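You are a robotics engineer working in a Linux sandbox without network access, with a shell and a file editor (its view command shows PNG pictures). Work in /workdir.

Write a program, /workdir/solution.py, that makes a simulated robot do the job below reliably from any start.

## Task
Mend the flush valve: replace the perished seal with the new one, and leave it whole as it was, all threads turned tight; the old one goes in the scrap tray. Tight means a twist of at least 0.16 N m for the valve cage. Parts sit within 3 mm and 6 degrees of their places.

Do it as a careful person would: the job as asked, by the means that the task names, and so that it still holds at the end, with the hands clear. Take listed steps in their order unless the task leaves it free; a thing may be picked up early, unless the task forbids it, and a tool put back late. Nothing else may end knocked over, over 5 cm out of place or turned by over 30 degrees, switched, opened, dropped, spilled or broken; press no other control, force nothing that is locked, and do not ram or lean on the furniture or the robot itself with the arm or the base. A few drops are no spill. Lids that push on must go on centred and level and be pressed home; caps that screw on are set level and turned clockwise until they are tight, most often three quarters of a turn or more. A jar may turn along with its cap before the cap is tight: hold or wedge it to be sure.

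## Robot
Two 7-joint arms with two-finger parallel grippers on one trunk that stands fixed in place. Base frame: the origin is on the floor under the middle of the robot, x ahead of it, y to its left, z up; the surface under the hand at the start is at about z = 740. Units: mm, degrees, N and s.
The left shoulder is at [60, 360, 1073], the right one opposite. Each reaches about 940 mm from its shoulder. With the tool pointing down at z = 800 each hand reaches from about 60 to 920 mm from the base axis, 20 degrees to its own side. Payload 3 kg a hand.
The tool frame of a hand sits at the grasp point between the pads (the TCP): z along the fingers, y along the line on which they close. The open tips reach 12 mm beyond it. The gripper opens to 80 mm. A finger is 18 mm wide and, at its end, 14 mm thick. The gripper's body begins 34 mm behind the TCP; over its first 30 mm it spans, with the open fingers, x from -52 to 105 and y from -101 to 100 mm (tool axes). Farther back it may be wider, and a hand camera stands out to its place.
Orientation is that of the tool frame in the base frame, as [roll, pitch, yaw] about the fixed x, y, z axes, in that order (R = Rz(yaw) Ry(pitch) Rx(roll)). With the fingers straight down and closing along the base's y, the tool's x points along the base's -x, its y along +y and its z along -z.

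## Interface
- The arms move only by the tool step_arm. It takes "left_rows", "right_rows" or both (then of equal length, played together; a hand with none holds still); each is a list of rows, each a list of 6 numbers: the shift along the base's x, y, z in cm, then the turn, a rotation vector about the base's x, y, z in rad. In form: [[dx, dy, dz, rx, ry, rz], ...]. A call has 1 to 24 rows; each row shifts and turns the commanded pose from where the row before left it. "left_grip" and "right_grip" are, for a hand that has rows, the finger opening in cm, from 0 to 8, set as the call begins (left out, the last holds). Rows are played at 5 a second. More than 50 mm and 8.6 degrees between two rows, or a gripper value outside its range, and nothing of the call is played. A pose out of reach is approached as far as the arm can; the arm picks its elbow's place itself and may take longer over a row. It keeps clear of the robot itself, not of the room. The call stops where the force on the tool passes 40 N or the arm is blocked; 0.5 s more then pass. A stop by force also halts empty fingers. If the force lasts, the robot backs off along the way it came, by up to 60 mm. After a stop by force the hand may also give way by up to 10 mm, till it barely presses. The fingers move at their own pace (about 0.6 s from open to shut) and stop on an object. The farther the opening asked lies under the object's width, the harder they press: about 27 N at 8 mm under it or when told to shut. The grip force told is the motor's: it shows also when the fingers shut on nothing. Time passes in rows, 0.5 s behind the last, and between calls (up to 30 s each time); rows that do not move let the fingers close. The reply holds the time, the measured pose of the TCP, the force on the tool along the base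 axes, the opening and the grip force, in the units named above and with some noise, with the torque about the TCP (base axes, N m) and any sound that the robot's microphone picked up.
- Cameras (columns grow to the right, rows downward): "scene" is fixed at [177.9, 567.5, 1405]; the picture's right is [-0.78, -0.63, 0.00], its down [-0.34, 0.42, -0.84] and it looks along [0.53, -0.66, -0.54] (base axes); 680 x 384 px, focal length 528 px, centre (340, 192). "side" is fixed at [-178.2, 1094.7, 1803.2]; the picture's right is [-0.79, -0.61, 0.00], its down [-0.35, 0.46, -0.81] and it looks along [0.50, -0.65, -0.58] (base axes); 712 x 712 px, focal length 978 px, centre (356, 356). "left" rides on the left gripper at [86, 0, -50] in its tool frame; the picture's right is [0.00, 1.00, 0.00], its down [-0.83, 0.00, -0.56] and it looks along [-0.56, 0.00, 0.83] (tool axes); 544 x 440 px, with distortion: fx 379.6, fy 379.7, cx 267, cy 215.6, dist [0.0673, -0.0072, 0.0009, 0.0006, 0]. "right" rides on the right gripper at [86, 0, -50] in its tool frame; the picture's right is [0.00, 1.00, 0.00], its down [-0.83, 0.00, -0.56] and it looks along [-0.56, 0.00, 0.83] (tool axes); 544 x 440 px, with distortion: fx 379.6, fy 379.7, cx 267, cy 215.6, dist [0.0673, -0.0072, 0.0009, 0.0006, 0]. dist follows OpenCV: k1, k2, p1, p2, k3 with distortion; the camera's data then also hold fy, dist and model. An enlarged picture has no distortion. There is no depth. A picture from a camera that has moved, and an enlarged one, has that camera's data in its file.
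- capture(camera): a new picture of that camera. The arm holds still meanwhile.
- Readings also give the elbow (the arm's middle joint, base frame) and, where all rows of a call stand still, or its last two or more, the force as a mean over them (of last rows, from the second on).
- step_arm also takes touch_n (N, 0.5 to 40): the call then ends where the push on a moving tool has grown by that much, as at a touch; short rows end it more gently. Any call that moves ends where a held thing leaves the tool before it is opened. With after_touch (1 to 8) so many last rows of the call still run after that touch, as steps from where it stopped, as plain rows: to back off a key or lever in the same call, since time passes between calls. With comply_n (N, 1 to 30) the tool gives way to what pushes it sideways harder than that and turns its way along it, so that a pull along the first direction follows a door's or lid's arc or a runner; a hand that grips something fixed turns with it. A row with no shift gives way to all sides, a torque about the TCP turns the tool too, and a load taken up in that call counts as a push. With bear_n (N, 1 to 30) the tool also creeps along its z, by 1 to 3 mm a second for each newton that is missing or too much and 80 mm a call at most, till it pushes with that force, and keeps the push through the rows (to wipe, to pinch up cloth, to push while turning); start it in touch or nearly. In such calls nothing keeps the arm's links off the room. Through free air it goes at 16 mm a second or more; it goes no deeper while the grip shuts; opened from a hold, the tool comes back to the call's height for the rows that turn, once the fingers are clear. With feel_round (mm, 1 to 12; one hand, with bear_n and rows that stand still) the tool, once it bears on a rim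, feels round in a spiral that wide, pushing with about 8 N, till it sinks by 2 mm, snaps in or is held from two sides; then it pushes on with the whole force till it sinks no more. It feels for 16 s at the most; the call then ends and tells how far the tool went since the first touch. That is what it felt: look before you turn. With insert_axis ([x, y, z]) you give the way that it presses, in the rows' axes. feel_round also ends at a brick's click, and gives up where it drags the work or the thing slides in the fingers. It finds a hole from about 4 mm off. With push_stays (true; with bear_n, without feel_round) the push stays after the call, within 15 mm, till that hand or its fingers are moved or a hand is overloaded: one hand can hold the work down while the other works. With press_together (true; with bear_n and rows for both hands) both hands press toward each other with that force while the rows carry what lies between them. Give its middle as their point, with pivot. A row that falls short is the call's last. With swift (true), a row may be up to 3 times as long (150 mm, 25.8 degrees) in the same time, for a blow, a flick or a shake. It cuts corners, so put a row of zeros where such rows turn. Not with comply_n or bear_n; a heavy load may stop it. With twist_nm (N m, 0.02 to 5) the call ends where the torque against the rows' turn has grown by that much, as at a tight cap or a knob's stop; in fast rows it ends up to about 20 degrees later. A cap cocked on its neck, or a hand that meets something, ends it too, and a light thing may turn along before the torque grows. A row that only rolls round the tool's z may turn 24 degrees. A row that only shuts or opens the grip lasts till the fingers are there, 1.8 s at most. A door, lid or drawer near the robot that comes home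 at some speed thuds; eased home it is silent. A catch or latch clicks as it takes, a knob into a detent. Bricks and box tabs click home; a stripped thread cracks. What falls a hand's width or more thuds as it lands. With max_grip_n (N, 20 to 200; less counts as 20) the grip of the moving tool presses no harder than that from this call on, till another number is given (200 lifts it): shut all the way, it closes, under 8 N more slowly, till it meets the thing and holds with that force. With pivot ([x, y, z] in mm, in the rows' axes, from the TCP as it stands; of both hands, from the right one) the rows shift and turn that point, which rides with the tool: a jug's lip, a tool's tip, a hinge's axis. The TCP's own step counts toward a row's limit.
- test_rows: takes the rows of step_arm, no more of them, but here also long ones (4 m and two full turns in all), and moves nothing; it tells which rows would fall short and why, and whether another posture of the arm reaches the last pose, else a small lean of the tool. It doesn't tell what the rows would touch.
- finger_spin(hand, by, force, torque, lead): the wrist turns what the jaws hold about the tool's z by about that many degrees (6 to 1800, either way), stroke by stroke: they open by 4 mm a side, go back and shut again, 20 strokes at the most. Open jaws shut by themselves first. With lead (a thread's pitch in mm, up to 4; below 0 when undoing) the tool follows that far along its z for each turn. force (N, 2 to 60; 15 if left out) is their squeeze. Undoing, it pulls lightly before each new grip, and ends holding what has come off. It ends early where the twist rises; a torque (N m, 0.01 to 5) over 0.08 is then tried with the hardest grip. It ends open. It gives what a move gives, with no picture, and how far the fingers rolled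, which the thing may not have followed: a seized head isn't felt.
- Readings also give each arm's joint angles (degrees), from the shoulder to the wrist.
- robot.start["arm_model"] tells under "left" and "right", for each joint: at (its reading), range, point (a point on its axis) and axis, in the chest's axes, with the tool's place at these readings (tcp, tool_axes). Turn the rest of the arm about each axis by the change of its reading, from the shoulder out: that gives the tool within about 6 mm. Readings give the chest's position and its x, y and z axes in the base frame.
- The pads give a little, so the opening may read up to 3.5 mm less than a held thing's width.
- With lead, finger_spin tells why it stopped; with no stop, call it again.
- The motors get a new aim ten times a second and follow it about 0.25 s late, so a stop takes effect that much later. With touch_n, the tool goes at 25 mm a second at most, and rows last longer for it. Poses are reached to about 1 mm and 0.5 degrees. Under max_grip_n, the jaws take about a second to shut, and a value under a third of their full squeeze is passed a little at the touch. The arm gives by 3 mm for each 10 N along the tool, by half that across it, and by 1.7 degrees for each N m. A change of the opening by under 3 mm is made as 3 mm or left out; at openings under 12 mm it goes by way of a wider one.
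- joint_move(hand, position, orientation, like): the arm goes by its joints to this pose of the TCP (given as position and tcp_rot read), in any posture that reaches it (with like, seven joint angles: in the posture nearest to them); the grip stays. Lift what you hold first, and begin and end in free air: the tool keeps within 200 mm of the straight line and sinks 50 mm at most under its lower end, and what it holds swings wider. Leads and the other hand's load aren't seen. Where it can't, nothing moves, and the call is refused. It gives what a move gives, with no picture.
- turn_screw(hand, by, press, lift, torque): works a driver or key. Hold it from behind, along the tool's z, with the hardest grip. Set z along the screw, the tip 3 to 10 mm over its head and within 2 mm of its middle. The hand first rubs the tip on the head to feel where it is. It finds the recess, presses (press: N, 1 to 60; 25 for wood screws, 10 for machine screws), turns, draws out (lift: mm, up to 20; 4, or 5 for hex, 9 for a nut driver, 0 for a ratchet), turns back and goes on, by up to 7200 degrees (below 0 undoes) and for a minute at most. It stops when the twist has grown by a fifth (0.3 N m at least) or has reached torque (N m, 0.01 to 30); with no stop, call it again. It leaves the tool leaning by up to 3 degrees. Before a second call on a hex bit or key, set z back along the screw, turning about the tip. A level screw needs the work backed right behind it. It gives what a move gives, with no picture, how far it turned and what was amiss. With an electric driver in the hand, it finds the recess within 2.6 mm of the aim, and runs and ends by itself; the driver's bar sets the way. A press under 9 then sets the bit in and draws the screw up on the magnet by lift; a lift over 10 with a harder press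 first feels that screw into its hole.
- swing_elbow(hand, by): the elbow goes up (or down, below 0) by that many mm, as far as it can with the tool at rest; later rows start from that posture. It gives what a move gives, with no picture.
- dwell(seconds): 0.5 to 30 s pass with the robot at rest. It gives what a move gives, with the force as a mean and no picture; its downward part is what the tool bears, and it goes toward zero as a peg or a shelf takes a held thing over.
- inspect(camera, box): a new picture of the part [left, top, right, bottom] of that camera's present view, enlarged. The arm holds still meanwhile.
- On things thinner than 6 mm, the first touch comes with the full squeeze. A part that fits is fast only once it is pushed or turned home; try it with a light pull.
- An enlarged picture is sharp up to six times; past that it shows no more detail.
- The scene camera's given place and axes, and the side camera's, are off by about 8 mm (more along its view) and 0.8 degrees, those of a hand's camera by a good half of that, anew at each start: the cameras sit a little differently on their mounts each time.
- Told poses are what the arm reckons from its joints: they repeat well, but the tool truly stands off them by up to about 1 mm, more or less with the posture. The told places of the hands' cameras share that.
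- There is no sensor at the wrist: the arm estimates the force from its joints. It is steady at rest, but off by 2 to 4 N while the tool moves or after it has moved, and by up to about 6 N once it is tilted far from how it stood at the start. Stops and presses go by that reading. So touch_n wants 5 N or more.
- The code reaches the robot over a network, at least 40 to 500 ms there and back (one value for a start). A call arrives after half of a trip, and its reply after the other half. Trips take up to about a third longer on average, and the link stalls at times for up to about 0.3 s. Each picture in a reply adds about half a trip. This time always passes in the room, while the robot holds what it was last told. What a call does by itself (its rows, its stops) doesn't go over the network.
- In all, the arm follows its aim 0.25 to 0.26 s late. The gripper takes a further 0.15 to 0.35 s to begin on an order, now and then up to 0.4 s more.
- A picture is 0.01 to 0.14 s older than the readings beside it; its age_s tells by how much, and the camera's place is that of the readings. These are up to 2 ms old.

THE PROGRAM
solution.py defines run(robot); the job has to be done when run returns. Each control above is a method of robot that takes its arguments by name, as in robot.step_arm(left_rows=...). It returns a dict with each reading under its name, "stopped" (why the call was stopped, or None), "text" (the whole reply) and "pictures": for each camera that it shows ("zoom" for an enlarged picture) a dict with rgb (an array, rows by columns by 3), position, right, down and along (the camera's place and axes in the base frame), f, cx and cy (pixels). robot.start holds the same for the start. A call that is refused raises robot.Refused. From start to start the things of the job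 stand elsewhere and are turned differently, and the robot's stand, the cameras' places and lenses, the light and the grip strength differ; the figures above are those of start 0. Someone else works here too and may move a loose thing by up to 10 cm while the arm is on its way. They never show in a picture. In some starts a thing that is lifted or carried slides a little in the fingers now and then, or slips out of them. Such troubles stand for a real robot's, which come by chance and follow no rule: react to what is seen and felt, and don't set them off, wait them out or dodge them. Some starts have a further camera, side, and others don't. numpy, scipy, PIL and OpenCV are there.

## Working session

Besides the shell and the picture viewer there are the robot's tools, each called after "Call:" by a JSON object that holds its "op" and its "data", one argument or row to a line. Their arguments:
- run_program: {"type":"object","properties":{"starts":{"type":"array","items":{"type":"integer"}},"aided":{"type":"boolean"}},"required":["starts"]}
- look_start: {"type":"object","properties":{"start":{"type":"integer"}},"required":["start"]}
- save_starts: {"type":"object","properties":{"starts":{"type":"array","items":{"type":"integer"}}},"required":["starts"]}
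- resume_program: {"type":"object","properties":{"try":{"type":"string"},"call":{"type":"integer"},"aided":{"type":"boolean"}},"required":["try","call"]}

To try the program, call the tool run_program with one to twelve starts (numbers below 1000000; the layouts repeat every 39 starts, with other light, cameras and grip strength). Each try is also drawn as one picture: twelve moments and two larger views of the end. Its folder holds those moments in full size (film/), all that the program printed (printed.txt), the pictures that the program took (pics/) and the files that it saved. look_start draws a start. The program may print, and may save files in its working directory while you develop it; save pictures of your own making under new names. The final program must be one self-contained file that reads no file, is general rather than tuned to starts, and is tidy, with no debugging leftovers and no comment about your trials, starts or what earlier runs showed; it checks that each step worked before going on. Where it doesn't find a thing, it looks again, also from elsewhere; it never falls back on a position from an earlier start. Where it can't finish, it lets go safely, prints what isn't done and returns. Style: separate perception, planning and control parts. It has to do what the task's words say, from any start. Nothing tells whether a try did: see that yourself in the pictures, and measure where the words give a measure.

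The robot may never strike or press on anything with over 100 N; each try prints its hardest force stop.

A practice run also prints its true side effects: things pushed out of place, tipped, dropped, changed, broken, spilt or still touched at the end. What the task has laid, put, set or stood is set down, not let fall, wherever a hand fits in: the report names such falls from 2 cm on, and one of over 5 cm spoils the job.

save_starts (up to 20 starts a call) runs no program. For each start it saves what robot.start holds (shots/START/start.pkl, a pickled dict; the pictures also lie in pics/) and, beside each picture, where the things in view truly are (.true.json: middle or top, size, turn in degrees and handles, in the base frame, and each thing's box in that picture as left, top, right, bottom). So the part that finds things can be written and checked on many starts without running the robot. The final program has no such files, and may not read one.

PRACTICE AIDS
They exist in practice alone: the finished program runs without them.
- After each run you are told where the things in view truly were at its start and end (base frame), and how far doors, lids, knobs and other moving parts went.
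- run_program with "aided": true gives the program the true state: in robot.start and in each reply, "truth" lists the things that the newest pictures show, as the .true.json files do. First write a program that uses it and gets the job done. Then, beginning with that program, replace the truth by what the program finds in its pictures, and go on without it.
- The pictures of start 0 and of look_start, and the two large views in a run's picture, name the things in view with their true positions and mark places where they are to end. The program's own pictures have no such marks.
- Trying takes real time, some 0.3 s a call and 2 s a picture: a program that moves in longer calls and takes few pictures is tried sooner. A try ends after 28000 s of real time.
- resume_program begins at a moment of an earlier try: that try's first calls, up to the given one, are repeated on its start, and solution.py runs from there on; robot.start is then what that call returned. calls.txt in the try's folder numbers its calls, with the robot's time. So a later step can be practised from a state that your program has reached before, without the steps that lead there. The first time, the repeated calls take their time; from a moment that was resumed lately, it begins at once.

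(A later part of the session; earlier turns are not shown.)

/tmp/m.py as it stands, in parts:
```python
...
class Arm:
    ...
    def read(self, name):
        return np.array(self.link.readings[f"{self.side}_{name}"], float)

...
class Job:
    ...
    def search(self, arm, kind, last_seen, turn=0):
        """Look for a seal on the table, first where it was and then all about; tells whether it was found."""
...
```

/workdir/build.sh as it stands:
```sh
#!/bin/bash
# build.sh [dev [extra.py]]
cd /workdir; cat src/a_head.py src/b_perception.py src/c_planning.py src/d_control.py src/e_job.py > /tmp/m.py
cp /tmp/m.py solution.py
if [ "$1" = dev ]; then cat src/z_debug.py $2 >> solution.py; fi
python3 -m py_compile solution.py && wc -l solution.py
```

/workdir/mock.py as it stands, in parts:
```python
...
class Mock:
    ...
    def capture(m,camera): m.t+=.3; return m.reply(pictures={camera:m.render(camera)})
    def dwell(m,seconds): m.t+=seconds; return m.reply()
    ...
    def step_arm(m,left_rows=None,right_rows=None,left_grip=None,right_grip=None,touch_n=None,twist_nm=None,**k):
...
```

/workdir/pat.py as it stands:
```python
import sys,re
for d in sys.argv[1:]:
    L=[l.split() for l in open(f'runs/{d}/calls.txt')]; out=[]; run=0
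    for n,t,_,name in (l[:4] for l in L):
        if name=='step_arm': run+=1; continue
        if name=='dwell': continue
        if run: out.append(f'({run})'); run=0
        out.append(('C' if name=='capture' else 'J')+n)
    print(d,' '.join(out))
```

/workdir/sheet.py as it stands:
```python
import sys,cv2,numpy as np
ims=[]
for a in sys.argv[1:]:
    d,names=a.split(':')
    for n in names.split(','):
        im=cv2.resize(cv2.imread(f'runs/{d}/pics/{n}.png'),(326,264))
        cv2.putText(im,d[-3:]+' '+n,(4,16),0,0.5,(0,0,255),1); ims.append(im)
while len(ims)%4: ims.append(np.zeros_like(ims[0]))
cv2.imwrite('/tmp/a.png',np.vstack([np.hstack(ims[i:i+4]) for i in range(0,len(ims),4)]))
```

Call:
{"op": "run_program", "data": {
  "starts": [702,707,709,711,714,715,723,725,726,731,735,736]
}}

```text
start 702: the program ran to its end; ended at 429 s after 223 calls; force stops 0; side effects: none; picture: runs/053_start702/film.png
truly, at the start (base frame, mm): new seal middle [538.0, 46.0, 744.0], turned 26.0 degrees; lift tube middle [710.0, -20.0, 856.0], turned -90.0 degrees; stop ring middle [710.0, -20.0, 874.0], turned -90.0 degrees; flush button middle [710.0, -20.0, 916.0], turned -90.0 degrees; valve cage middle [710.0, -20.0, 819.0], turned -90.0 degrees; perished seal middle [710.0, -20.0, 800.0], turned -90.0 degrees; scrap tray top [685.0, -290.0, 744.0], turned -90.0 degrees; scrap tray middle [685.0, -290.0, 752.0], turned -90.0 degrees
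truly, at the end (base frame, mm): new seal middle [709.0, -20.0, 800.0], turned 18.0 degrees; lift tube middle [710.0, -20.0, 856.0], turned -85.0 degrees; stop ring middle [710.0, -20.0, 874.0], turned -83.0 degrees; flush button middle [710.0, -19.0, 916.0], turned -86.0 degrees; valve cage middle [710.0, -20.0, 819.0], turned -80.0 degrees; perished seal middle [688.0, -292.0, 748.0], turned -129.0 degrees; scrap tray top [685.0, -290.0, 744.0], turned -90.0 degrees; scrap tray middle [685.0, -290.0, 752.0], turned -90.0 degrees
truly, parts that move: tool box lid turns from 0 (shut) to 105 (open) degrees: -0 at the start, -0 to -0 on the way, -0 at the end
The valve is mended.

start 707: the program ran to its end; ended at 419 s after 210 calls; force stops 0; side effects: none; picture: runs/053_start707/film.png
truly, at the start (base frame, mm): new seal middle [769.0, 204.0, 744.0], turned -35.0 degrees; lift tube middle [760.0, -20.0, 856.0], turned -90.0 degrees; stop ring middle [760.0, -20.0, 874.0], turned -90.0 degrees; flush button middle [760.0, -20.0, 916.0], turned -90.0 degrees; valve cage middle [760.0, -20.0, 819.0], turned -90.0 degrees; perished seal middle [760.0, -20.0, 800.0], turned -90.0 degrees; scrap tray top [735.0, -290.0, 744.0], turned -90.0 degrees
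truly, at the end (base frame, mm): new seal middle [760.0, -20.0, 800.0], turned -37.0 degrees; lift tube middle [761.0, -20.0, 856.0], turned -90.0 degrees; stop ring middle [760.0, -20.0, 874.0], turned -89.0 degrees; flush button middle [761.0, -20.0, 916.0], turned -89.0 degrees; valve cage middle [760.0, -20.0, 819.0], turned -85.0 degrees; perished seal middle [737.0, -292.0, 748.0], turned -123.0 degrees; scrap tray top [735.0, -290.0, 744.0], turned -90.0 degrees; scrap tray middle [735.0, -290.0, 752.0], turned -90.0 degrees
truly, parts that move: tool box lid turns from 0 (shut) to 105 (open) degrees: -0 at the start, -0 to -0 on the way, -0 at the end
The valve is mended.

start 709: the program ran to its end; ended at 445 s after 226 calls; force stops 0; side effects: none; picture: runs/053_start709/film.png
truly, at the start (base frame, mm): new seal middle [770.0, 97.0, 744.0], turned 94.0 degrees; lift tube middle [760.0, -70.0, 856.0], turned -90.0 degrees; stop ring middle [760.0, -70.0, 874.0], turned -90.0 degrees; flush button middle [760.0, -70.0, 916.0], turned -90.0 degrees; valve cage middle [760.0, -70.0, 819.0], turned -90.0 degrees; perished seal middle [760.0, -70.0, 800.0], turned -90.0 degrees; scrap tray top [735.0, -340.0, 744.0], turned -90.0 degrees; scrap tray middle [735.0, -340.0, 752.0], turned -90.0 degrees
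truly, at the end (base frame, mm): new seal middle [760.0, -70.0, 800.0], turned 83.0 degrees; lift tube middle [760.0, -70.0, 856.0], turned -90.0 degrees; stop ring middle [760.0, -70.0, 874.0], turned -82.0 degrees; flush button middle [759.0, -71.0, 916.0], turned -90.0 degrees; valve cage middle [760.0, -70.0, 819.0], turned -81.0 degrees; perished seal middle [737.0, -343.0, 748.0], turned -105.0 degrees; scrap tray top [735.0, -340.0, 744.0], turned -90.0 degrees; scrap tray middle [735.0, -340.0, 752.0], turned -90.0 degrees
truly, parts that move: tool box lid turns from 0 (shut) to 105 (open) degrees: -0 at the start, -0 to -0 on the way, -0 at the end
The valve is mended.

start 711: the program ran to its end; ended at 399 s after 217 calls; force stops 0; side effects: none; picture: runs/053_start711/film.png
truly, at the start (base frame, mm): new seal middle [507.0, 144.0, 744.0], turned 170.0 degrees; lift tube middle [610.0, 80.0, 856.0], turned -90.0 degrees; stop ring middle [610.0, 80.0, 874.0], turned -90.0 degrees; flush button middle [610.0, 80.0, 916.0], turned -90.0 degrees; valve cage middle [610.0, 80.0, 819.0], turned -90.0 degrees; perished seal middle [610.0, 80.0, 800.0], turned -90.0 degrees; scrap tray top [585.0, -190.0, 744.0], turned -90.0 degrees; scrap tray middle [585.0, -190.0, 752.0], turned -90.0 degrees; leaflet middle [816.0, 199.0, 873.0], turned -77.0 degrees
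truly, at the end (base frame, mm): new seal middle [610.0, 80.0, 800.0], turned 160.0 degrees; lift tube middle [610.0, 80.0, 856.0], turned -90.0 degrees; stop ring middle [610.0, 80.0, 874.0], turned -84.0 degrees; flush button middle [611.0, 80.0, 916.0], turned -90.0 degrees; valve cage middle [610.0, 80.0, 819.0], turned -83.0 degrees; perished seal middle [588.0, -190.0, 748.0], turned -144.0 degrees; scrap tray top [585.0, -190.0, 744.0], turned -90.0 degrees; scrap tray middle [585.0, -190.0, 752.0], turned -90.0 degrees
truly, parts that move: tool box lid turns from 0 (shut) to 105 (open) degrees: -0 at the start, -0 to -0 on the way, -0 at the end
The valve is mended.

start 714: the program ran to its end; ended at 564 s after 324 calls; force stops 0; side effects: fv seal old is still touched; picture: runs/053_start714/film.png
truly, at the start (base frame, mm): new seal middle [818.0, 306.0, 744.0], turned 74.0 degrees; lift tube middle [810.0, 130.0, 856.0], turned -90.0 degrees; stop ring middle [810.0, 130.0, 874.0], turned -90.0 degrees; flush button middle [810.0, 130.0, 916.0], turned -90.0 degrees; valve cage middle [810.0, 130.0, 819.0], turned -90.0 degrees; perished seal middle [810.0, 130.0, 800.0], turned -90.0 degrees; scrap tray top [785.0, -140.0, 744.0], turned -90.0 degrees; scrap tray middle [785.0, -140.0, 752.0], turned -90.0 degrees
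truly, at the end (base frame, mm): new seal middle [818.0, 306.0, 744.0], turned 74.0 degrees; lift tube middle [810.0, 129.0, 854.0], turned -89.0 degrees; stop ring middle [810.0, 130.0, 874.0], turned -85.0 degrees; flush button middle [810.0, 130.0, 914.0], turned -90.0 degrees; valve cage middle [810.0, 130.0, 819.0], turned -82.0 degrees; perished seal middle [715.0, 77.0, 1049.0], turned 18.0 degrees; scrap tray top [785.0, -140.0, 744.0], turned -90.0 degrees; scrap tray middle [785.0, -140.0, 752.0], turned -90.0 degrees; leaflet middle [1021.0, 110.0, 873.0], turned -89.0 degrees
truly, parts that move: tool box lid turns from 0 (shut) to 105 (open) degrees: -0 at the start, -0 to -0 on the way, -0 at the end
The seals could not be swapped: neither hand finds a way to the new seal.
Stopped: neither hand finds a way to the old seal.
Not done: put the new seal in; lay the old seal in the scrap tray.

start 715: the program ran to its end; ended at 400 s after 206 calls; force stops 0; side effects: none; picture: runs/053_start715/film.png
truly, at the start (base frame, mm): new seal middle [608.0, 23.0, 744.0], turned -54.0 degrees; lift tube middle [760.0, 80.0, 856.0], turned -90.0 degrees; stop ring middle [760.0, 80.0, 874.0], turned -90.0 degrees; flush button middle [760.0, 80.0, 916.0], turned -90.0 degrees; valve cage middle [760.0, 80.0, 819.0], turned -90.0 degrees; perished seal middle [760.0, 80.0, 800.0], turned -90.0 degrees; scrap tray top [735.0, -190.0, 744.0], turned -90.0 degrees; scrap tray middle [735.0, -190.0, 752.0], turned -90.0 degrees
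truly, at the end (base frame, mm): new seal middle [760.0, 80.0, 800.0], turned -73.0 degrees; lift tube middle [759.0, 79.0, 856.0], turned -90.0 degrees; stop ring middle [760.0, 80.0, 874.0], turned -87.0 degrees; flush button middle [760.0, 79.0, 916.0], turned -90.0 degrees; valve cage middle [760.0, 80.0, 819.0], turned -96.0 degrees; perished seal middle [738.0, -192.0, 748.0], turned -127.0 degrees; scrap tray top [735.0, -190.0, 744.0], turned -90.0 degrees; scrap tray middle [735.0, -190.0, 752.0], turned -90.0 degrees
truly, parts that move: tool box lid turns from 0 (shut) to 105 (open) degrees: -0 at the start, -0 to -0 on the way, -0 at the end
The valve is mended.

start 723: the program ran to its end; ended at 422 s after 218 calls; force stops 0; side effects: none; picture: runs/053_start723/film.png
truly, at the start (base frame, mm): new seal middle [750.0, 132.0, 744.0], turned 101.0 degrees; lift tube middle [660.0, 130.0, 856.0], turned -90.0 degrees; stop ring middle [660.0, 130.0, 874.0], turned -90.0 degrees; flush button middle [660.0, 130.0, 916.0], turned -90.0 degrees; valve cage middle [660.0, 130.0, 819.0], turned -90.0 degrees; perished seal middle [660.0, 130.0, 800.0], turned -90.0 degrees; scrap tray top [635.0, -140.0, 744.0], turned -90.0 degrees; scrap tray middle [635.0, -140.0, 752.0], turned -90.0 degrees; tool box lid middle [1004.0, -320.0, 907.0], turned to -0.0 degrees (shut 0.0, open 105.0)
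truly, at the end (base frame, mm): new seal middle [660.0, 130.0, 800.0], turned -142.0 degrees; lift tube middle [660.0, 130.0, 856.0], turned -90.0 degrees; stop ring middle [660.0, 130.0, 874.0], turned -87.0 degrees; flush button middle [660.0, 130.0, 916.0], turned -90.0 degrees; valve cage middle [660.0, 130.0, 819.0], turned -92.0 degrees; perished seal middle [637.0, -143.0, 748.0], turned -135.0 degrees; scrap tray top [635.0, -140.0, 744.0], turned -90.0 degrees; scrap tray middle [635.0, -140.0, 752.0], turned -90.0 degrees
truly, parts that move: tool box lid turns from 0 (shut) to 105 (open) degrees: -0 at the start, -0 to -0 on the way, -0 at the end
The valve is mended.

start 725: the program ran to its end; ended at 400 s after 211 calls; force stops 0; side effects: none; picture: runs/053_start725/film.png
truly, at the start (base frame, mm): new seal middle [743.0, -89.0, 744.0], turned 0.0 degrees; lift tube middle [610.0, -20.0, 856.0], turned -90.0 degrees; stop ring middle [610.0, -20.0, 874.0], turned -90.0 degrees; flush button middle [610.0, -20.0, 916.0], turned -90.0 degrees; valve cage middle [610.0, -20.0, 819.0], turned -90.0 degrees; perished seal middle [610.0, -20.0, 800.0], turned -90.0 degrees; scrap tray top [585.0, -290.0, 744.0], turned -90.0 degrees; scrap tray middle [585.0, -290.0, 752.0], turned -90.0 degrees; leaflet middle [921.0, 65.0, 873.0], turned -93.0 degrees; tool box lid middle [954.0, -470.0, 907.0], turned to -0.0 degrees (shut 0.0, open 105.0)
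truly, at the end (base frame, mm): new seal middle [610.0, -20.0, 800.0], turned 21.0 degrees; lift tube middle [609.0, -20.0, 856.0], turned -91.0 degrees; stop ring middle [610.0, -20.0, 874.0], turned -62.0 degrees; flush button middle [609.0, -19.0, 916.0], turned -93.0 degrees; valve cage middle [610.0, -20.0, 819.0], turned -75.0 degrees; perished seal middle [586.0, -291.0, 748.0], turned -165.0 degrees; scrap tray top [585.0, -290.0, 744.0], turned -90.0 degrees; scrap tray middle [585.0, -290.0, 752.0], turned -90.0 degrees
truly, parts that move: tool box lid turns from 0 (shut) to 105 (open) degrees: -0 at the start, -0 to -0 on the way, -0 at the end
The valve is mended.

start 726: the program ran to its end; ended at 435 s after 216 calls; force stops 0; side effects: none; picture: runs/053_start726/film.png
truly, at the start (base frame, mm): new seal middle [662.0, 126.0, 744.0], turned 113.0 degrees; lift tube middle [610.0, -20.0, 856.0], turned -90.0 degrees; stop ring middle [610.0, -20.0, 874.0], turned -90.0 degrees; flush button middle [610.0, -20.0, 916.0], turned -90.0 degrees; valve cage middle [610.0, -20.0, 819.0], turned -90.0 degrees; perished seal middle [610.0, -20.0, 800.0], turned -90.0 degrees; scrap tray top [585.0, -290.0, 744.0], turned -90.0 degrees; scrap tray middle [585.0, -290.0, 752.0], turned -90.0 degrees
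truly, at the end (base frame, mm): new seal middle [610.0, -20.0, 800.0], turned 120.0 degrees; lift tube middle [611.0, -20.0, 856.0], turned -90.0 degrees; stop ring middle [610.0, -20.0, 874.0], turned -85.0 degrees; flush button middle [611.0, -19.0, 916.0], turned -90.0 degrees; valve cage middle [610.0, -20.0, 819.0], turned -84.0 degrees; perished seal middle [591.0, -293.0, 748.0], turned -165.0 degrees; scrap tray top [585.0, -290.0, 744.0], turned -90.0 degrees; scrap tray middle [585.0, -290.0, 752.0], turned -90.0 degrees
truly, parts that move: tool box lid turns from 0 (shut) to 105 (open) degrees: -0 at the start, -0 to -0 on the way, -0 at the end
The valve is mended.

start 731: the program ran to its end; ended at 451 s after 211 calls; force stops 0; side effects: none; picture: runs/053_start731/film.png
truly, at the start (base frame, mm): new seal middle [847.0, 100.0, 744.0], turned 92.0 degrees; lift tube middle [760.0, -20.0, 856.0], turned -90.0 degrees; stop ring middle [760.0, -20.0, 874.0], turned -90.0 degrees; flush button middle [760.0, -20.0, 916.0], turned -90.0 degrees; valve cage middle [760.0, -20.0, 819.0], turned -90.0 degrees; perished seal middle [760.0, -20.0, 800.0], turned -90.0 degrees; scrap tray top [735.0, -290.0, 744.0], turned -90.0 degrees
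truly, at the end (base frame, mm): new seal middle [760.0, -20.0, 800.0], turned 88.0 degrees; lift tube middle [760.0, -21.0, 856.0], turned -89.0 degrees; stop ring middle [760.0, -20.0, 874.0], turned -85.0 degrees; flush button middle [760.0, -20.0, 916.0], turned -89.0 degrees; valve cage middle [760.0, -20.0, 819.0], turned -84.0 degrees; perished seal middle [739.0, -293.0, 748.0], turned -123.0 degrees; scrap tray top [735.0, -290.0, 744.0], turned -90.0 degrees; scrap tray middle [735.0, -290.0, 752.0], turned -90.0 degrees
truly, parts that move: tool box lid turns from 0 (shut) to 105 (open) degrees: -0 at the start, -0 to -0 on the way, -0 at the end
The valve is mended.

start 735: the program ran to its end; ended at 527 s after 249 calls; force stops 0; side effects: none; picture: runs/053_start735/film.png
truly, at the start (base frame, mm): new seal middle [566.0, 180.0, 744.0], turned -110.0 degrees; lift tube middle [660.0, -70.0, 856.0], turned -90.0 degrees; stop ring middle [660.0, -70.0, 874.0], turned -90.0 degrees; flush button middle [660.0, -70.0, 916.0], turned -90.0 degrees; valve cage middle [660.0, -70.0, 819.0], turned -90.0 degrees; perished seal middle [660.0, -70.0, 800.0], turned -90.0 degrees; scrap tray top [635.0, -340.0, 744.0], turned -90.0 degrees; scrap tray middle [635.0, -340.0, 752.0], turned -90.0 degrees
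truly, at the end (base frame, mm): new seal middle [660.0, -70.0, 800.0], turned -129.0 degrees; lift tube middle [660.0, -69.0, 856.0], turned -90.0 degrees; stop ring middle [660.0, -70.0, 874.0], turned -90.0 degrees; flush button middle [660.0, -69.0, 916.0], turned -90.0 degrees; valve cage middle [660.0, -70.0, 819.0], turned -86.0 degrees; perished seal middle [636.0, -342.0, 748.0], turned -119.0 degrees; scrap tray top [635.0, -340.0, 744.0], turned -90.0 degrees; scrap tray middle [635.0, -340.0, 752.0], turned -90.0 degrees
truly, parts that move: tool box lid turns from 0 (shut) to 105 (open) degrees: -0 at the start, -0 to -0 on the way, -0 at the end
Something has slipped from the left hand.
The valve is mended.

start 736: the program ran to its end; ended at 438 s after 212 calls; force stops 0; side effects: none; picture: runs/053_start736/film.png
truly, at the start (base frame, mm): new seal middle [598.0, 36.0, 744.0], turned 126.0 degrees; lift tube middle [760.0, 30.0, 856.0], turned -90.0 degrees; stop ring middle [760.0, 30.0, 874.0], turned -90.0 degrees; flush button middle [760.0, 30.0, 916.0], turned -90.0 degrees; valve cage middle [760.0, 30.0, 819.0], turned -90.0 degrees; perished seal middle [760.0, 30.0, 800.0], turned -90.0 degrees; scrap tray top [735.0, -240.0, 744.0], turned -90.0 degrees; scrap tray middle [735.0, -240.0, 752.0], turned -90.0 degrees
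truly, at the end (base frame, mm): new seal middle [760.0, 30.0, 800.0], turned 117.0 degrees; lift tube middle [760.0, 31.0, 856.0], turned -93.0 degrees; stop ring middle [760.0, 30.0, 874.0], turned -90.0 degrees; flush button middle [760.0, 31.0, 916.0], turned -93.0 degrees; valve cage middle [760.0, 30.0, 819.0], turned -92.0 degrees; perished seal middle [737.0, -241.0, 748.0], turned -134.0 degrees; scrap tray top [735.0, -240.0, 744.0], turned -90.0 degrees; scrap tray middle [735.0, -240.0, 752.0], turned -90.0 degrees
truly, parts that move: tool box lid turns from 0 (shut) to 105 (open) degrees: -0 at the start, -0 to -0 on the way, -0 at the end
The valve is mended.
```

```bash
cd /workdir; md5sum solution.py; cp solution.py final_053.py.bak; rm -rf src_053; cp -r src src_053; python3 pat.py 053_start714 053_start735 053_start702; ls runs/053_start714 runs/053_start714/film; ls runs/053_start714/pics | grep png | tr '\n' ' '
```

```text
452927808d831c462e87ce5f72c60c31  solution.py
053_start714 (2) C4 (1) C7 (2) C11 (1) C14 (1) C17 (3) C22 J23 (1) C26 (41) J68 (1) C71 (1) C74 J75 (1) C78 (15) C96 (1) C99 (1) C102 (2) C106 (1) C109 (1) C112 (1) C115 (1) C118 (1) C121 (1) C124 (1) C127 (6) C135 (1) C138 (6) C146 (1) C149 (6) C157 (1) C160 (6) C168 (1) C171 (6) C179 (1) C182 (6) C190 (1) C193 (6) C201 (1) C204 (1) C207 (5) C214 (4) C220 (4) C226 (1) J228 (2) C232 (1) C235 (1) J237 (35) C274 (1) J276 (1) C279 (1) C282 (1) C285 (1) C288 (1) C291 (1) C294 (1) C297 (1) C300 (1) C303 (2) C307 (1) C310 (1) C313 (1) C316 (1) C319 (1) C322
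053_start735 (2) C4 (1) C7 (2) C11 (1) C14 (1) C17 (3) C22 J23 (1) C26 (44) J71 (1) C74 (1) C77 J78 (1) C81 (17) C102 (1) C105 (2) C109 (1) C112 (1) C115 (3) C120 (1) C124 (1) C127 (1) C130 (1) C133 (2) C137 (1) C140 (2) C144 (1) C147 (1) C150 (2) C154 (5) C161 (1) C164 (4) C170 (4) C176 (1) J178 (1) J180 (39) C221 (1) J223 (1) C226 (1) C229 (10) C243 (2) C247
053_start702 (2) C4 (1) C7 (2) C11 (1) C14 (1) C17 (3) C22 J23 (1) C26 (45) J72 (1) C75 (1) C78 J79 (1) C82 (19) C105 (1) C108 (2) C112 (1) C115 (1) C118 (3) C123 (5) C130 (1) C133 (4) C139 (4) C145 (1) J147 (1) J149 (44) C195 (1) J197 (1) C200 (1) C203 (10) C217 (2) C221
runs/053_start714:
calls.txt
film
film.png
pics
printed.txt
solution.py

runs/053_start714/film:
00_0s.png
01_24s.png
02_56s.png
03_83s.png
04_106s.png
05_138s.png
06_187s.png
07_233s.png
08_292s.png
09_363s.png
10_478s.png
11_564s.png
000_left.png 000_right.png 000_scene.png 000_side.png 005_left.png 008_left.png 013_left.png 017_left.png 020_left.png 026_left.png 031_left.png 092_left.png 095_right.png 100_right.png 121_left.png 125_left.png 128_left.png 133_left.png 136_left.png 139_left.png 143_left.png 146_left.png 149_left.png 153_left.png 156_left.png 165_left.png 168_left.png 177_left.png 180_left.png 189_left.png 192_left.png 201_left.png 204_left.png 213_left.png 216_left.png 225_left.png 228_left.png 237_left.png 240_left.png 244_left.png 251_left.png 258_left.png 264_left.png 271_right.png 274_right.png 317_left.png 323_right.png 326_right.png 329_right.png 332_right.png 335_right.png 338_right.png 341_right.png 344_right.png 348_right.png 352_left.png 355_left.png 358_left.png 361_left.png 364_left.png 368_left.png 
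```

View /workdir/runs/053_start714/film.png

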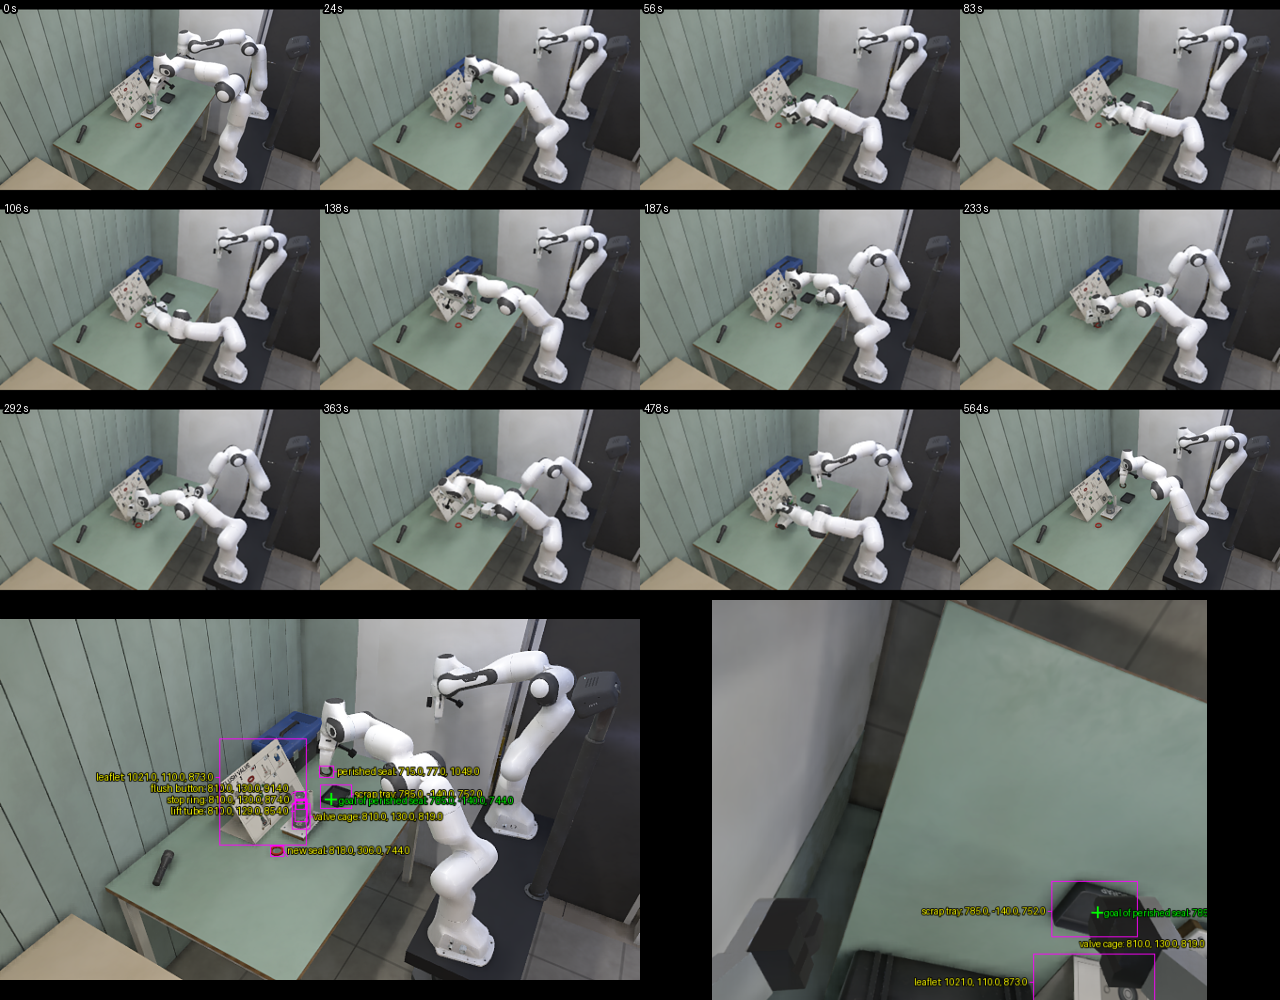

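```bash
cd /workdir && python3 sheet.py 053_start714:100_right,121_left,125_left,128_left,133_left,136_left,153_left,156_left,165_left,168_left,317_left,368_left; sed -n 78,106p runs/053_start714/calls.txt | cut -c1-120 | paste - - -
```

```text
78 150.4 s capture	79 152.5 s step_arm	80 154.1 s step_arm
81 154.9 s step_arm	82 156.3 s step_arm	83 160.1 s step_arm
84 162.2 s step_arm	85 163.6 s step_arm	86 167.0 s step_arm
87 168.8 s step_arm	88 172.2 s step_arm	89 174.5 s step_arm
90 176.9 s step_arm	91 179.4 s step_arm	92 180.6 s dwell
93 182.2 s step_arm	94 183.8 s step_arm	95 184.9 s dwell
96 185.0 s capture	97 187.5 s step_arm	98 188.6 s dwell
99 188.7 s capture	100 191.0 s step_arm	101 192.1 s dwell
102 192.2 s capture	103 195.7 s step_arm	104 197.7 s step_arm
105 198.8 s dwell	106 198.9 s capture	
```

View /tmp/a.png

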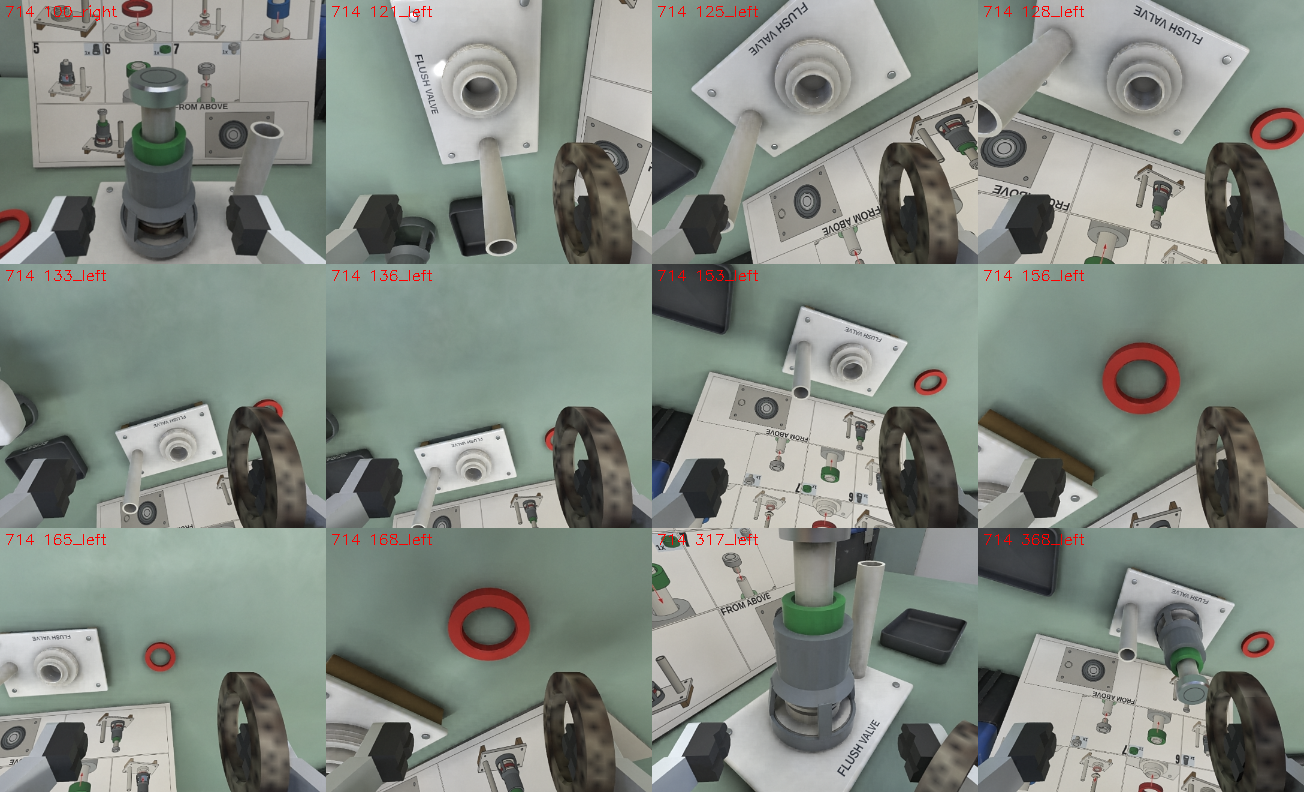

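```bash
cd /workdir && cat atcall.py | head -30; cat > solution.py <<'E'
import numpy as np
def run(robot):
    def show(tag, r):
        t = r.get('truth') or []; t = t.get('things') if isinstance(t, dict) else t
        x = [(x['centre'], x.get('yaw'), x.get('tilt'), x.get('size')) for x in t if x['name'] == 'perished seal']
        print(tag, r['time'], r['left_position'], r['left_tcp_rot'], r['left_force'], r['left_width'], r['left_grasp_force'], r['stopped'], x)
    show('start', robot.start)
    show('cap', robot.capture(camera='left'))
    show('side', robot.inspect(camera='side', box=[150, 250, 400, 500]))
E
```

```text
import sys,re,glob,cv2,numpy as np
def pic(run,call):
    caps=[int(x) for x in re.findall(r'^\[(\d+)\] \S+ capt',open(f'runs/{run}/log.txt').read(),re.M)]
    return [f for f in sorted(glob.glob(f'runs/{run}/pics/*.png')) if '/000_' not in f][caps.index(call)]
if __name__=='__main__':
    im=[cv2.resize(cv2.imread(pic(a.split(':')[0],int(a.split(':')[1])))[::-1,::-1],None,fx=.62,fy=.62,interpolation=cv2.INTER_AREA) for a in sys.argv[1:]]
    while len(im)%3: im.append(im[0]*0)
    cv2.imwrite('/tmp/a.png',np.vstack([np.hstack(im[i:i+3]) for i in range(0,len(im),3)]))
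```

Call:
{"op": "resume_program", "data": {
  "try": "053_start714",
  "call": 90,
  "aided": true
}}

```text
start 714: the program crashed; ended at 177 s after 1 calls; force stops 0; side effects: fv seal old is still touched; fv tube is still touched; picture: runs/054_start714/film.png
truly, at the start (base frame, mm): new seal middle [818.0, 306.0, 744.0], turned 74.0 degrees; lift tube middle [810.0, 130.0, 856.0], turned -90.0 degrees; stop ring middle [810.0, 130.0, 874.0], turned -90.0 degrees; flush button middle [810.0, 130.0, 916.0], turned -90.0 degrees; valve cage middle [810.0, 130.0, 819.0], turned -90.0 degrees; perished seal middle [810.0, 130.0, 800.0], turned -90.0 degrees; scrap tray top [785.0, -140.0, 744.0], turned -90.0 degrees; scrap tray middle [785.0, -140.0, 752.0], turned -90.0 degrees
truly, at the end (base frame, mm): new seal middle [818.0, 306.0, 744.0], turned 74.0 degrees; lift tube middle [660.0, -141.0, 836.0], turned -105.0 degrees; stop ring middle [660.0, -141.0, 842.0], turned 78.0 degrees; flush button middle [660.0, -141.0, 896.0], turned -105.0 degrees; valve cage middle [660.0, -141.0, 787.0], turned 79.0 degrees; perished seal middle [815.0, 129.0, 809.0], turned -88.0 degrees; scrap tray top [785.0, -140.0, 744.0], turned -90.0 degrees; scrap tray middle [785.0, -140.0, 752.0], turned -90.0 degrees; leaflet middle [1021.0, 110.0, 873.0], turned -89.0 degrees
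start 176.9 [810.7, 129.5, 801.8] [180.0, 0.2, 122.8] [5.0, -1.5, 0.5] 47.8 16.3 None [([815.0, 129.0, 809.0], -88.0, 6, [56.0, 56.0, 9.0])]
Traceback (most recent call last):
  File "solution.py", line 8, in run
    show('cap', robot.capture(camera='left'))
    ~~~~^^^^^^^^^^^^^^^^^^^^^^^^^^^^^^^^^^^^^
  File "solution.py", line 6, in show
    print(tag, r['time'], r['left_position'], r['left_tcp_rot'], r['left_force'], r['left_width'], r['left_grasp_force'], r['stopped'], x)
               ~^^^^^^^^
KeyError: 'time'
```

Call:
{"op": "resume_program", "data": {
  "try": "053_start714",
  "call": 91,
  "aided": true
}}

```text
start 714: the program crashed; ended at 180 s after 1 calls; force stops 0; side effects: fv tube is still touched; fv seal old is still touched; picture: runs/055_start714/film.png
truly, at the start (base frame, mm): new seal middle [818.0, 306.0, 744.0], turned 74.0 degrees; lift tube middle [810.0, 130.0, 856.0], turned -90.0 degrees; stop ring middle [810.0, 130.0, 874.0], turned -90.0 degrees; flush button middle [810.0, 130.0, 916.0], turned -90.0 degrees; valve cage middle [810.0, 130.0, 819.0], turned -90.0 degrees; perished seal middle [810.0, 130.0, 800.0], turned -90.0 degrees; scrap tray top [785.0, -140.0, 744.0], turned -90.0 degrees; scrap tray middle [785.0, -140.0, 752.0], turned -90.0 degrees
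truly, at the end (base frame, mm): new seal middle [818.0, 306.0, 744.0], turned 74.0 degrees; lift tube middle [660.0, -141.0, 836.0], turned -105.0 degrees; stop ring middle [660.0, -141.0, 842.0], turned 78.0 degrees; flush button middle [660.0, -141.0, 896.0], turned -105.0 degrees; valve cage middle [660.0, -141.0, 787.0], turned 79.0 degrees; perished seal middle [818.0, 134.0, 822.0], turned -82.0 degrees; scrap tray top [785.0, -140.0, 744.0], turned -90.0 degrees; scrap tray middle [785.0, -140.0, 752.0], turned -90.0 degrees; leaflet middle [1021.0, 110.0, 873.0], turned -89.0 degrees
start 179.4 [809.7, 129.2, 822.4] [-179.7, 0.1, 122.7] [0.1, -2.0, -2.3] 42.4 1.5 None [([815.0, 129.0, 827.0], -86.0, 17, [56.0, 56.0, 9.0])]
Traceback (most recent call last):
  File "solution.py", line 8, in run
    show('cap', robot.capture(camera='left'))
    ~~~~^^^^^^^^^^^^^^^^^^^^^^^^^^^^^^^^^^^^^
  File "solution.py", line 6, in show
    print(tag, r['time'], r['left_position'], r['left_tcp_rot'], r['left_force'], r['left_width'], r['left_grasp_force'], r['stopped'], x)
               ~^^^^^^^^
KeyError: 'time'
```

```bash
cd /workdir && ./build.sh; ls runs | tail -3; ls runs/054_start714/pics runs/055_start714/pics | grep png | tail -30 | tr '\n' ' '
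```

```text
1600 solution.py
053_start736
054_start714
055_start714
117_left.png 118_left.png 
```

```bash
cd /workdir; md5sum solution.py; cat > seatgrip.py <<'E'
import re,sys,glob
for f in sorted(glob.glob('runs/*/log.txt')):
    if int(f[5:8])<int(sys.argv[1]): continue
    L=open(f).read().split('\n')
    i=next((k for k,l in enumerate(L) if '== remove_old_seal' in l),None)
    if i is None: continue
    S=[l for l in L[i:i+14] if l.startswith('[')]
    j=next((k for k,l in enumerate(S) if re.search(r' n1 g3\d',l)),None)
    if j is None: continue
    g=lambda l:(re.search(r'p=\[([^\]]*)\]',l).group(1),re.search(r' h=(\S+) tl=(\S+)',l).groups(),re.search(r'F=(\S+)',l).group(1),re.search(r' w=(\S+)',l).group(1),(re.search(r'perseal(\S+)',l) or [0,''])[1])
    a,b=g(S[j]),g(S[j+1]); print(f[5:17].replace('_start',' '),a[0].split(',')[2],*a[1],a[2],a[3],a[4],'|',b[0].split(',')[2],b[3],b[4])
E
python3 seatgrip.py 25 | head -90
```

```text
452927808d831c462e87ce5f72c60c31  solution.py
031 202 803.3 -56.3 12.1 [-0.5,-0.7,-0.2] 55.4/19.7 [760,-70,801]y-90t0 | 823.9 38.4/7.9 [761,-71,817]y-90t0
031 211 800.3 -54.0 0.1 [0.3,1.5,2.0] 55.1/17.7 [660,30,801]y-90t0 | 820.9 38.5/8.6 [660,30,817]y-90t0
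031 226 801.3 -54.8 0.2 [0.2,-0.8,1.5] 55.2/17.8 [610,-20,801]y-90t0 | 821.7 38.4/8.5 [610,-20,817]y-90t1
032 198 801.9 -55.9 0.5 [-0.7,-0.5,-0.5] 55.2/16.8 [610,30,801]y-90t0 | 822.7 38.3/8.3 [610,30,817]y-91t0
032 199 800.8 -56.1 0.3 [0.1,-1.0,2.0] 55.2/20.5 [660,130,801]y-90t0 | 822.1 38.4/8.0 [660,130,817]y-90t0
032 202 803.5 -56.2 12.0 [0.1,1.3,0.5] 55.4/19.9 [760,-70,801]y-90t0 | 823.8 39.1/8.5 [760,-71,813]y-90t1
032 212 801.5 -55.2 0.3 [0.8,-0.4,-0.9] 55.3/18.6 [760,29,801]y-90t0 | 821.6 39.8/6.7 [760,29,817]y-90t1
032 214 801.8 -57.0 0.1 [-0.7,0.3,0.0] 55.4/18.4 [609,80,801]y-90t0 | 822.2 38.0/8.3 [610,80,816]y-90t0
032 225 799.9 -57.0 0.1 [-1.5,1.3,0.4] 55.1/21.0 [810,130,801]y-90t0 | 820.8 38.9/7.6 [811,129,818]y-91t0
033 198 799.9 -55.6 0.1 [0.1,-1.1,0.9] 55.2/17.0 [610,30,801]y-90t0 | 820.6 39.2/6.7 [610,30,817]y-90t1
033 202 802.1 -56.2 12.3 [-0.9,0.5,0.0] 55.3/18.9 [760,-70,801]y-90t0 | 823.5 38.4/7.7 [760,-70,818]y-89t1
033 212 800.4 -55.4 0.2 [-0.6,-1.0,1.5] 55.3/18.9 [760,30,801]y-90t0 | 821.3 39.6/6.8 [760,29,818]y-90t1
033 214 802.1 -56.7 0.2 [-0.3,1.3,-0.4] 55.1/18.7 [611,80,801]y-90t0 | 822.5 38.9/11.4 [611,79,817]y-89t1
033 216 801.4 -56.0 0.3 [0.6,-1.0,-0.8] 55.2/18.5 [660,130,801]y-90t0 | 822.4 38.7/7.3 [661,129,817]y-90t1
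033 225 800.0 -57.1 0.3 [-1.6,-0.2,-1.1] 55.1/20.8 [810,130,801]y-90t0 | 821.0 38.9/8.3 [809,130,819]y-90t1
034 241 803.5 -56.3 12.3 [2.1,-1.1,0.6] 55.4/17.3 [759,-70,801]y-90t0 | 824.8 38.6/7.3 [759,-70,818]y-90t1
034 246 801.6 -56.8 0.2 [1.1,0.8,0.4] 55.4/17.1 [810,130,801]y-90t0 | 822.7 36.7/0.0 [810,130,807]y-90t1
034 254 799.8 -57.2 0.1 [-1.9,2.1,2.8] 55.7/19.1 [760,80,801]y-90t0 | 819.9 38.4/8.1 [759,80,817]y-90t0
034 256 801.8 -57.1 0.3 [-1.4,0.0,-0.1] 55.2/21.0 [609,80,801]y-90t0 | 822.5 39.2/7.0 [610,79,818]y-92t1
034 257 801.5 -54.8 0.1 [-0.6,-0.3,0.0] 55.1/19.3 [610,-20,801]y-90t0 | 822.9 38.6/7.5 [610,-20,818]y-90t1
034 258 800.4 -54.7 0.1 [0.4,0.2,0.2] 55.1/17.6 [609,-20,801]y-90t0 | 820.6 38.8/7.1 [608,-22,817]y-92t0
034 262 802.0 -56.8 0.3 [-1.4,-1.6,0.7] 55.1/18.7 [760,80,801]y-90t0 | 822.4 38.1/8.3 [761,79,817]y-90t0
034 266 801.2 -53.5 0.1 [1.2,0.0,0.6] 55.0/17.5 [659,29,801]y-90t0 | 822.1 39.4/8.5 [659,29,817]y-91t1
034 269 801.3 -55.3 0.1 [-0.8,-2.3,-2.1] 55.3/17.9 [709,-21,801]y-90t0 | 821.5 38.6/7.5 [709,-20,817]y-90t1
034 270 800.7 -53.6 0.1 [-0.6,-0.5,1.1] 55.0/17.8  | 821.7 38.2/8.3 [710,80,817]y-90t0
034 271 800.8 -56.8 0.1 [1.7,-0.8,0.4] 55.3/18.6 [760,80,801]y-90t0 | 821.8 39.8/6.4 [760,79,819]y-90t0
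034 272 800.3 -54.9 0.3 [0.4,-0.6,-0.7] 55.0/18.2 [660,80,801]y-90t0 | 821.5 38.7/6.9 [659,79,817]y-90t2
035 273 801.7 -55.4 0.1 [0.5,0.5,0.4] 55.1/18.6 [711,-20,801]y-90t0 | 822.4 38.1/8.1 [710,-20,817]y-91t0
035 274 801.7 -56.1 0.4 [-1.0,0.4,-0.5] 55.4/19.3 [660,130,801]y-90t0 | 822.0 39.7/7.0 [660,129,818]y-90t1
035 275 801.6 -57.1 0.1 [-1.4,-0.1,2.4] 55.4/18.9 [710,30,801]y-90t0 | 822.7 38.6/7.9 [710,30,818]y-90t1
035 277 801.1 -56.0 0.1 [-0.8,-1.4,2.5] 55.1/18.3 [659,129,801]y-90t0 | 821.5 38.0/8.0 [659,129,817]y-88t3
035 278 802.9 -53.5 6.0 [-0.2,1.3,-1.0] 55.0/17.8 [760,-20,801]y-90t0 | 824.2 31.9/18.9 [760,-20,817]y-90t1
039 312 801.6 -55.2 0.1 [0.7,2.3,-0.2] 55.1/19.1 [710,-20,801]y-90t0 | 822.5 39.6/6.6 [710,-20,819]y-90t0
039 313 801.8 -56.2 0.1 [0.0,-0.8,0.7] 55.4/16.6 [660,130,801]y-90t0 | 822.5 39.2/7.3 [660,130,817]y-90t0
039 314 800.6 -57.1 0.4 [1.7,0.7,1.1] 55.4/16.6 [710,30,801]y-90t0 | 821.7 38.5/8.3 [710,30,817]y-90t0
039 315 801.9 -56.0 0.1 [0.2,3.1,-0.6] 55.2/19.5 [611,30,801]y-90t0 | 823.0 39.4/9.8 [611,29,818]y-90t0
039 316 801.1 -55.9 0.1 [1.5,0.0,0.7] 55.1/18.8 [660,130,801]y-90t0 | 821.8 38.9/6.9 [660,129,817]y-90t0
039 317 801.7 -53.5 6.2 [-0.3,0.0,-2.3] 55.0/16.9 [760,-20,801]y-90t0 | 823.2 38.9/6.7 [760,-21,817]y-90t1
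039 319 803.3 -56.5 12.1 [-0.4,-1.2,1.0] 55.3/19.1 [760,-70,801]y-90t0 | 824.0 38.8/9.7 [761,-70,818]y-90t1
039 321 801.7 -56.5 0.2 [0.4,-0.1,1.2] 55.2/17.9 [610,80,801]y-90t0 | 822.9 32.2/18.0 [611,80,817]y-90t1
039 324 801.2 -57.2 0.3 [1.3,0.3,-1.5] 55.3/20.6 [810,130,801]y-90t0 | 821.5 38.1/8.3 [811,129,816]y-90t0
039 325 800.3 -56.9 0.2 [-0.2,-2.4,-1.2] 55.4/17.8 [760,80,801]y-90t0 | 820.7 38.6/5.3 [759,80,816]y-91t1
039 333 801.9 -56.4 0.4 [1.7,-0.2,-1.2] 55.1/16.8 [660,130,801]y-90t0 | 822.5 38.5/8.1 [660,130,817]y-90t1
039 335 801.3 -54.7 0.2 [-0.1,-0.1,1.7] 55.2/17.5 [610,-20,801]y-90t0 | 821.6 38.5/7.9 [610,-20,817]y-90t2
051 608 800.9 -54.4 0.0 [0.7,-0.4,1.3] 55.1/19.4 [609,-21,801]y-90t0 | 821.4 38.2/8.5 [610,-21,817]y-90t4
```

```bash
cd /workdir && sed -n 90,103p runs/053_start735/calls.txt | cut -c1-120 | paste - - - -; sed -n 90,106p runs/053_start702/calls.txt | cut -c1-120 | paste - - - -; cat > exp/probe.py <<'E'
def run(robot):
    r = robot.start
    for n in range(2):
        t = r.get('truth') or []; t = t.get('things') if isinstance(t, dict) else t
        x = [(x['centre'], x.get('yaw'), x.get('tilt')) for x in t if x['name'] == 'perished seal']
        print(r['time'], r['left_position'], r['left_tcp_rot'], r['left_force'], r['left_width'], r['left_grasp_force'], r['stopped'], x)
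        r = robot.dwell(seconds=0.5)
    robot.capture(camera='left')
E
cp exp/probe.py solution.py
```

```text
90 208.6 s step_arm	91 211.3 s step_arm	92 213.8 s step_arm	93 215.2 s dwell
94 216.8 s step_arm	95 219.4 s step_arm	96 221.1 s step_arm	97 222.4 s dwell
98 224.9 s step_arm	99 226.3 s step_arm	100 228.0 s step_arm	101 229.4 s dwell
102 229.8 s capture	103 232.4 s step_arm		
90 179.8 s step_arm	91 181.9 s step_arm	92 185.6 s step_arm	93 187.8 s step_arm
94 189.1 s step_arm	95 192.0 s step_arm	96 193.2 s dwell	97 194.5 s step_arm
98 196.9 s step_arm	99 198.4 s step_arm	100 199.6 s dwell	101 201.9 s step_arm
102 203.2 s step_arm	103 204.6 s step_arm	104 205.8 s dwell	105 206.0 s capture
106 207.7 s step_arm			
```

Call:
{"op": "resume_program", "data": {
  "try": "049_start608",
  "call": 90,
  "aided": true
}}

```text
start 608: the program ran to its end; ended at 205 s after 3 calls; force stops 0; side effects: fv tube is still touched; picture: runs/056_start608/film.png
truly, at the start (base frame, mm): new seal middle [743.0, -89.0, 744.0], turned 0.0 degrees; lift tube middle [610.0, -20.0, 856.0], turned -90.0 degrees; stop ring middle [610.0, -20.0, 874.0], turned -90.0 degrees; flush button middle [610.0, -20.0, 916.0], turned -90.0 degrees; valve cage middle [610.0, -20.0, 819.0], turned -90.0 degrees; perished seal middle [610.0, -20.0, 800.0], turned -90.0 degrees; scrap tray top [585.0, -290.0, 744.0], turned -90.0 degrees; scrap tray middle [585.0, -290.0, 752.0], turned -90.0 degrees
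truly, at the end (base frame, mm): new seal middle [743.0, -89.0, 744.0], turned 0.0 degrees; lift tube middle [500.0, -190.0, 836.0], turned -105.0 degrees; stop ring middle [500.0, -190.0, 842.0], turned 76.0 degrees; flush button middle [500.0, -190.0, 896.0], turned -105.0 degrees; valve cage middle [500.0, -190.0, 787.0], turned 78.0 degrees; perished seal middle [610.0, -20.0, 800.0], turned -90.0 degrees; scrap tray top [585.0, -290.0, 744.0], turned -90.0 degrees; scrap tray middle [585.0, -290.0, 752.0], turned -90.0 degrees; leaflet middle [921.0, 65.0, 873.0], turned -93.0 degrees
202.0 [610.3, -19.9, 802.2] [179.9, 0.1, 125.4] [0.3, -1.7, 0.8] 77.8 0.0 None [([610.0, -20.0, 800.0], -90.0, 0)]
203.3 [610.2, -19.9, 802.2] [179.9, 0.1, 125.4] [0.4, -1.9, 0.8] 77.8 0.0 None [([610.0, -20.0, 800.0], -90.0, 0)]
```

Call:
{"op": "resume_program", "data": {
  "try": "053_start735",
  "call": 93,
  "aided": true
}}

```text
start 735: the program ran to its end; ended at 219 s after 3 calls; force stops 0; side effects: fv seal old is still touched; fv tube is still touched; picture: runs/057_start735/film.png
truly, at the start (base frame, mm): new seal middle [566.0, 180.0, 744.0], turned -110.0 degrees; lift tube middle [660.0, -70.0, 856.0], turned -90.0 degrees; stop ring middle [660.0, -70.0, 874.0], turned -90.0 degrees; flush button middle [660.0, -70.0, 916.0], turned -90.0 degrees; valve cage middle [660.0, -70.0, 819.0], turned -90.0 degrees; perished seal middle [660.0, -70.0, 800.0], turned -90.0 degrees; scrap tray top [635.0, -340.0, 744.0], turned -90.0 degrees; scrap tray middle [635.0, -340.0, 752.0], turned -90.0 degrees
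truly, at the end (base frame, mm): new seal middle [566.0, 180.0, 744.0], turned -110.0 degrees; lift tube middle [514.0, -300.0, 836.0], turned -105.0 degrees; stop ring middle [514.0, -300.0, 842.0], turned 75.0 degrees; flush button middle [514.0, -300.0, 896.0], turned -105.0 degrees; valve cage middle [514.0, -299.0, 787.0], turned 79.0 degrees; perished seal middle [660.0, -70.0, 817.0], turned -90.0 degrees; scrap tray top [635.0, -340.0, 744.0], turned -90.0 degrees; scrap tray middle [635.0, -340.0, 752.0], turned -90.0 degrees; leaflet middle [921.0, -48.0, 873.0], turned -101.0 degrees
215.2 [659.7, -69.1, 820.8] [179.8, 0.0, 124.3] [-0.9, 0.6, -1.4] 39.5 7.4 None [([660.0, -70.0, 817.0], -90.0, 0)]
216.6 [659.7, -69.1, 820.8] [179.8, 0.0, 124.3] [-0.9, 0.5, -1.1] 39.5 7.1 None [([660.0, -70.0, 817.0], -90.0, 0)]
```

```bash
cd /workdir && ./build.sh
```

```text
1600 solution.py
```

```bash
cd /workdir && cat > solution.py <<'E'
import numpy as np
def run(robot):
    def show(tag, r):
        t = r.get('truth') or []; t = t.get('things') if isinstance(t, dict) else t
        x = [(x['centre'], x.get('tilt')) for x in t if x['name'] == 'perished seal']
        print(tag, r['left_position'], r['left_force'], r['left_width'], r['left_grasp_force'], x)
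    Z = [[0] * 6]
    show('start', robot.start)
    for n in range(8):
        show('shut', robot.step_arm(left_rows=Z, left_grip=3.7, max_grip_n=20))
        r = robot.step_arm(left_rows=Z, left_grip=7.8)
        if n < 2: show('open', r)
E
```

```text
(no output)
```

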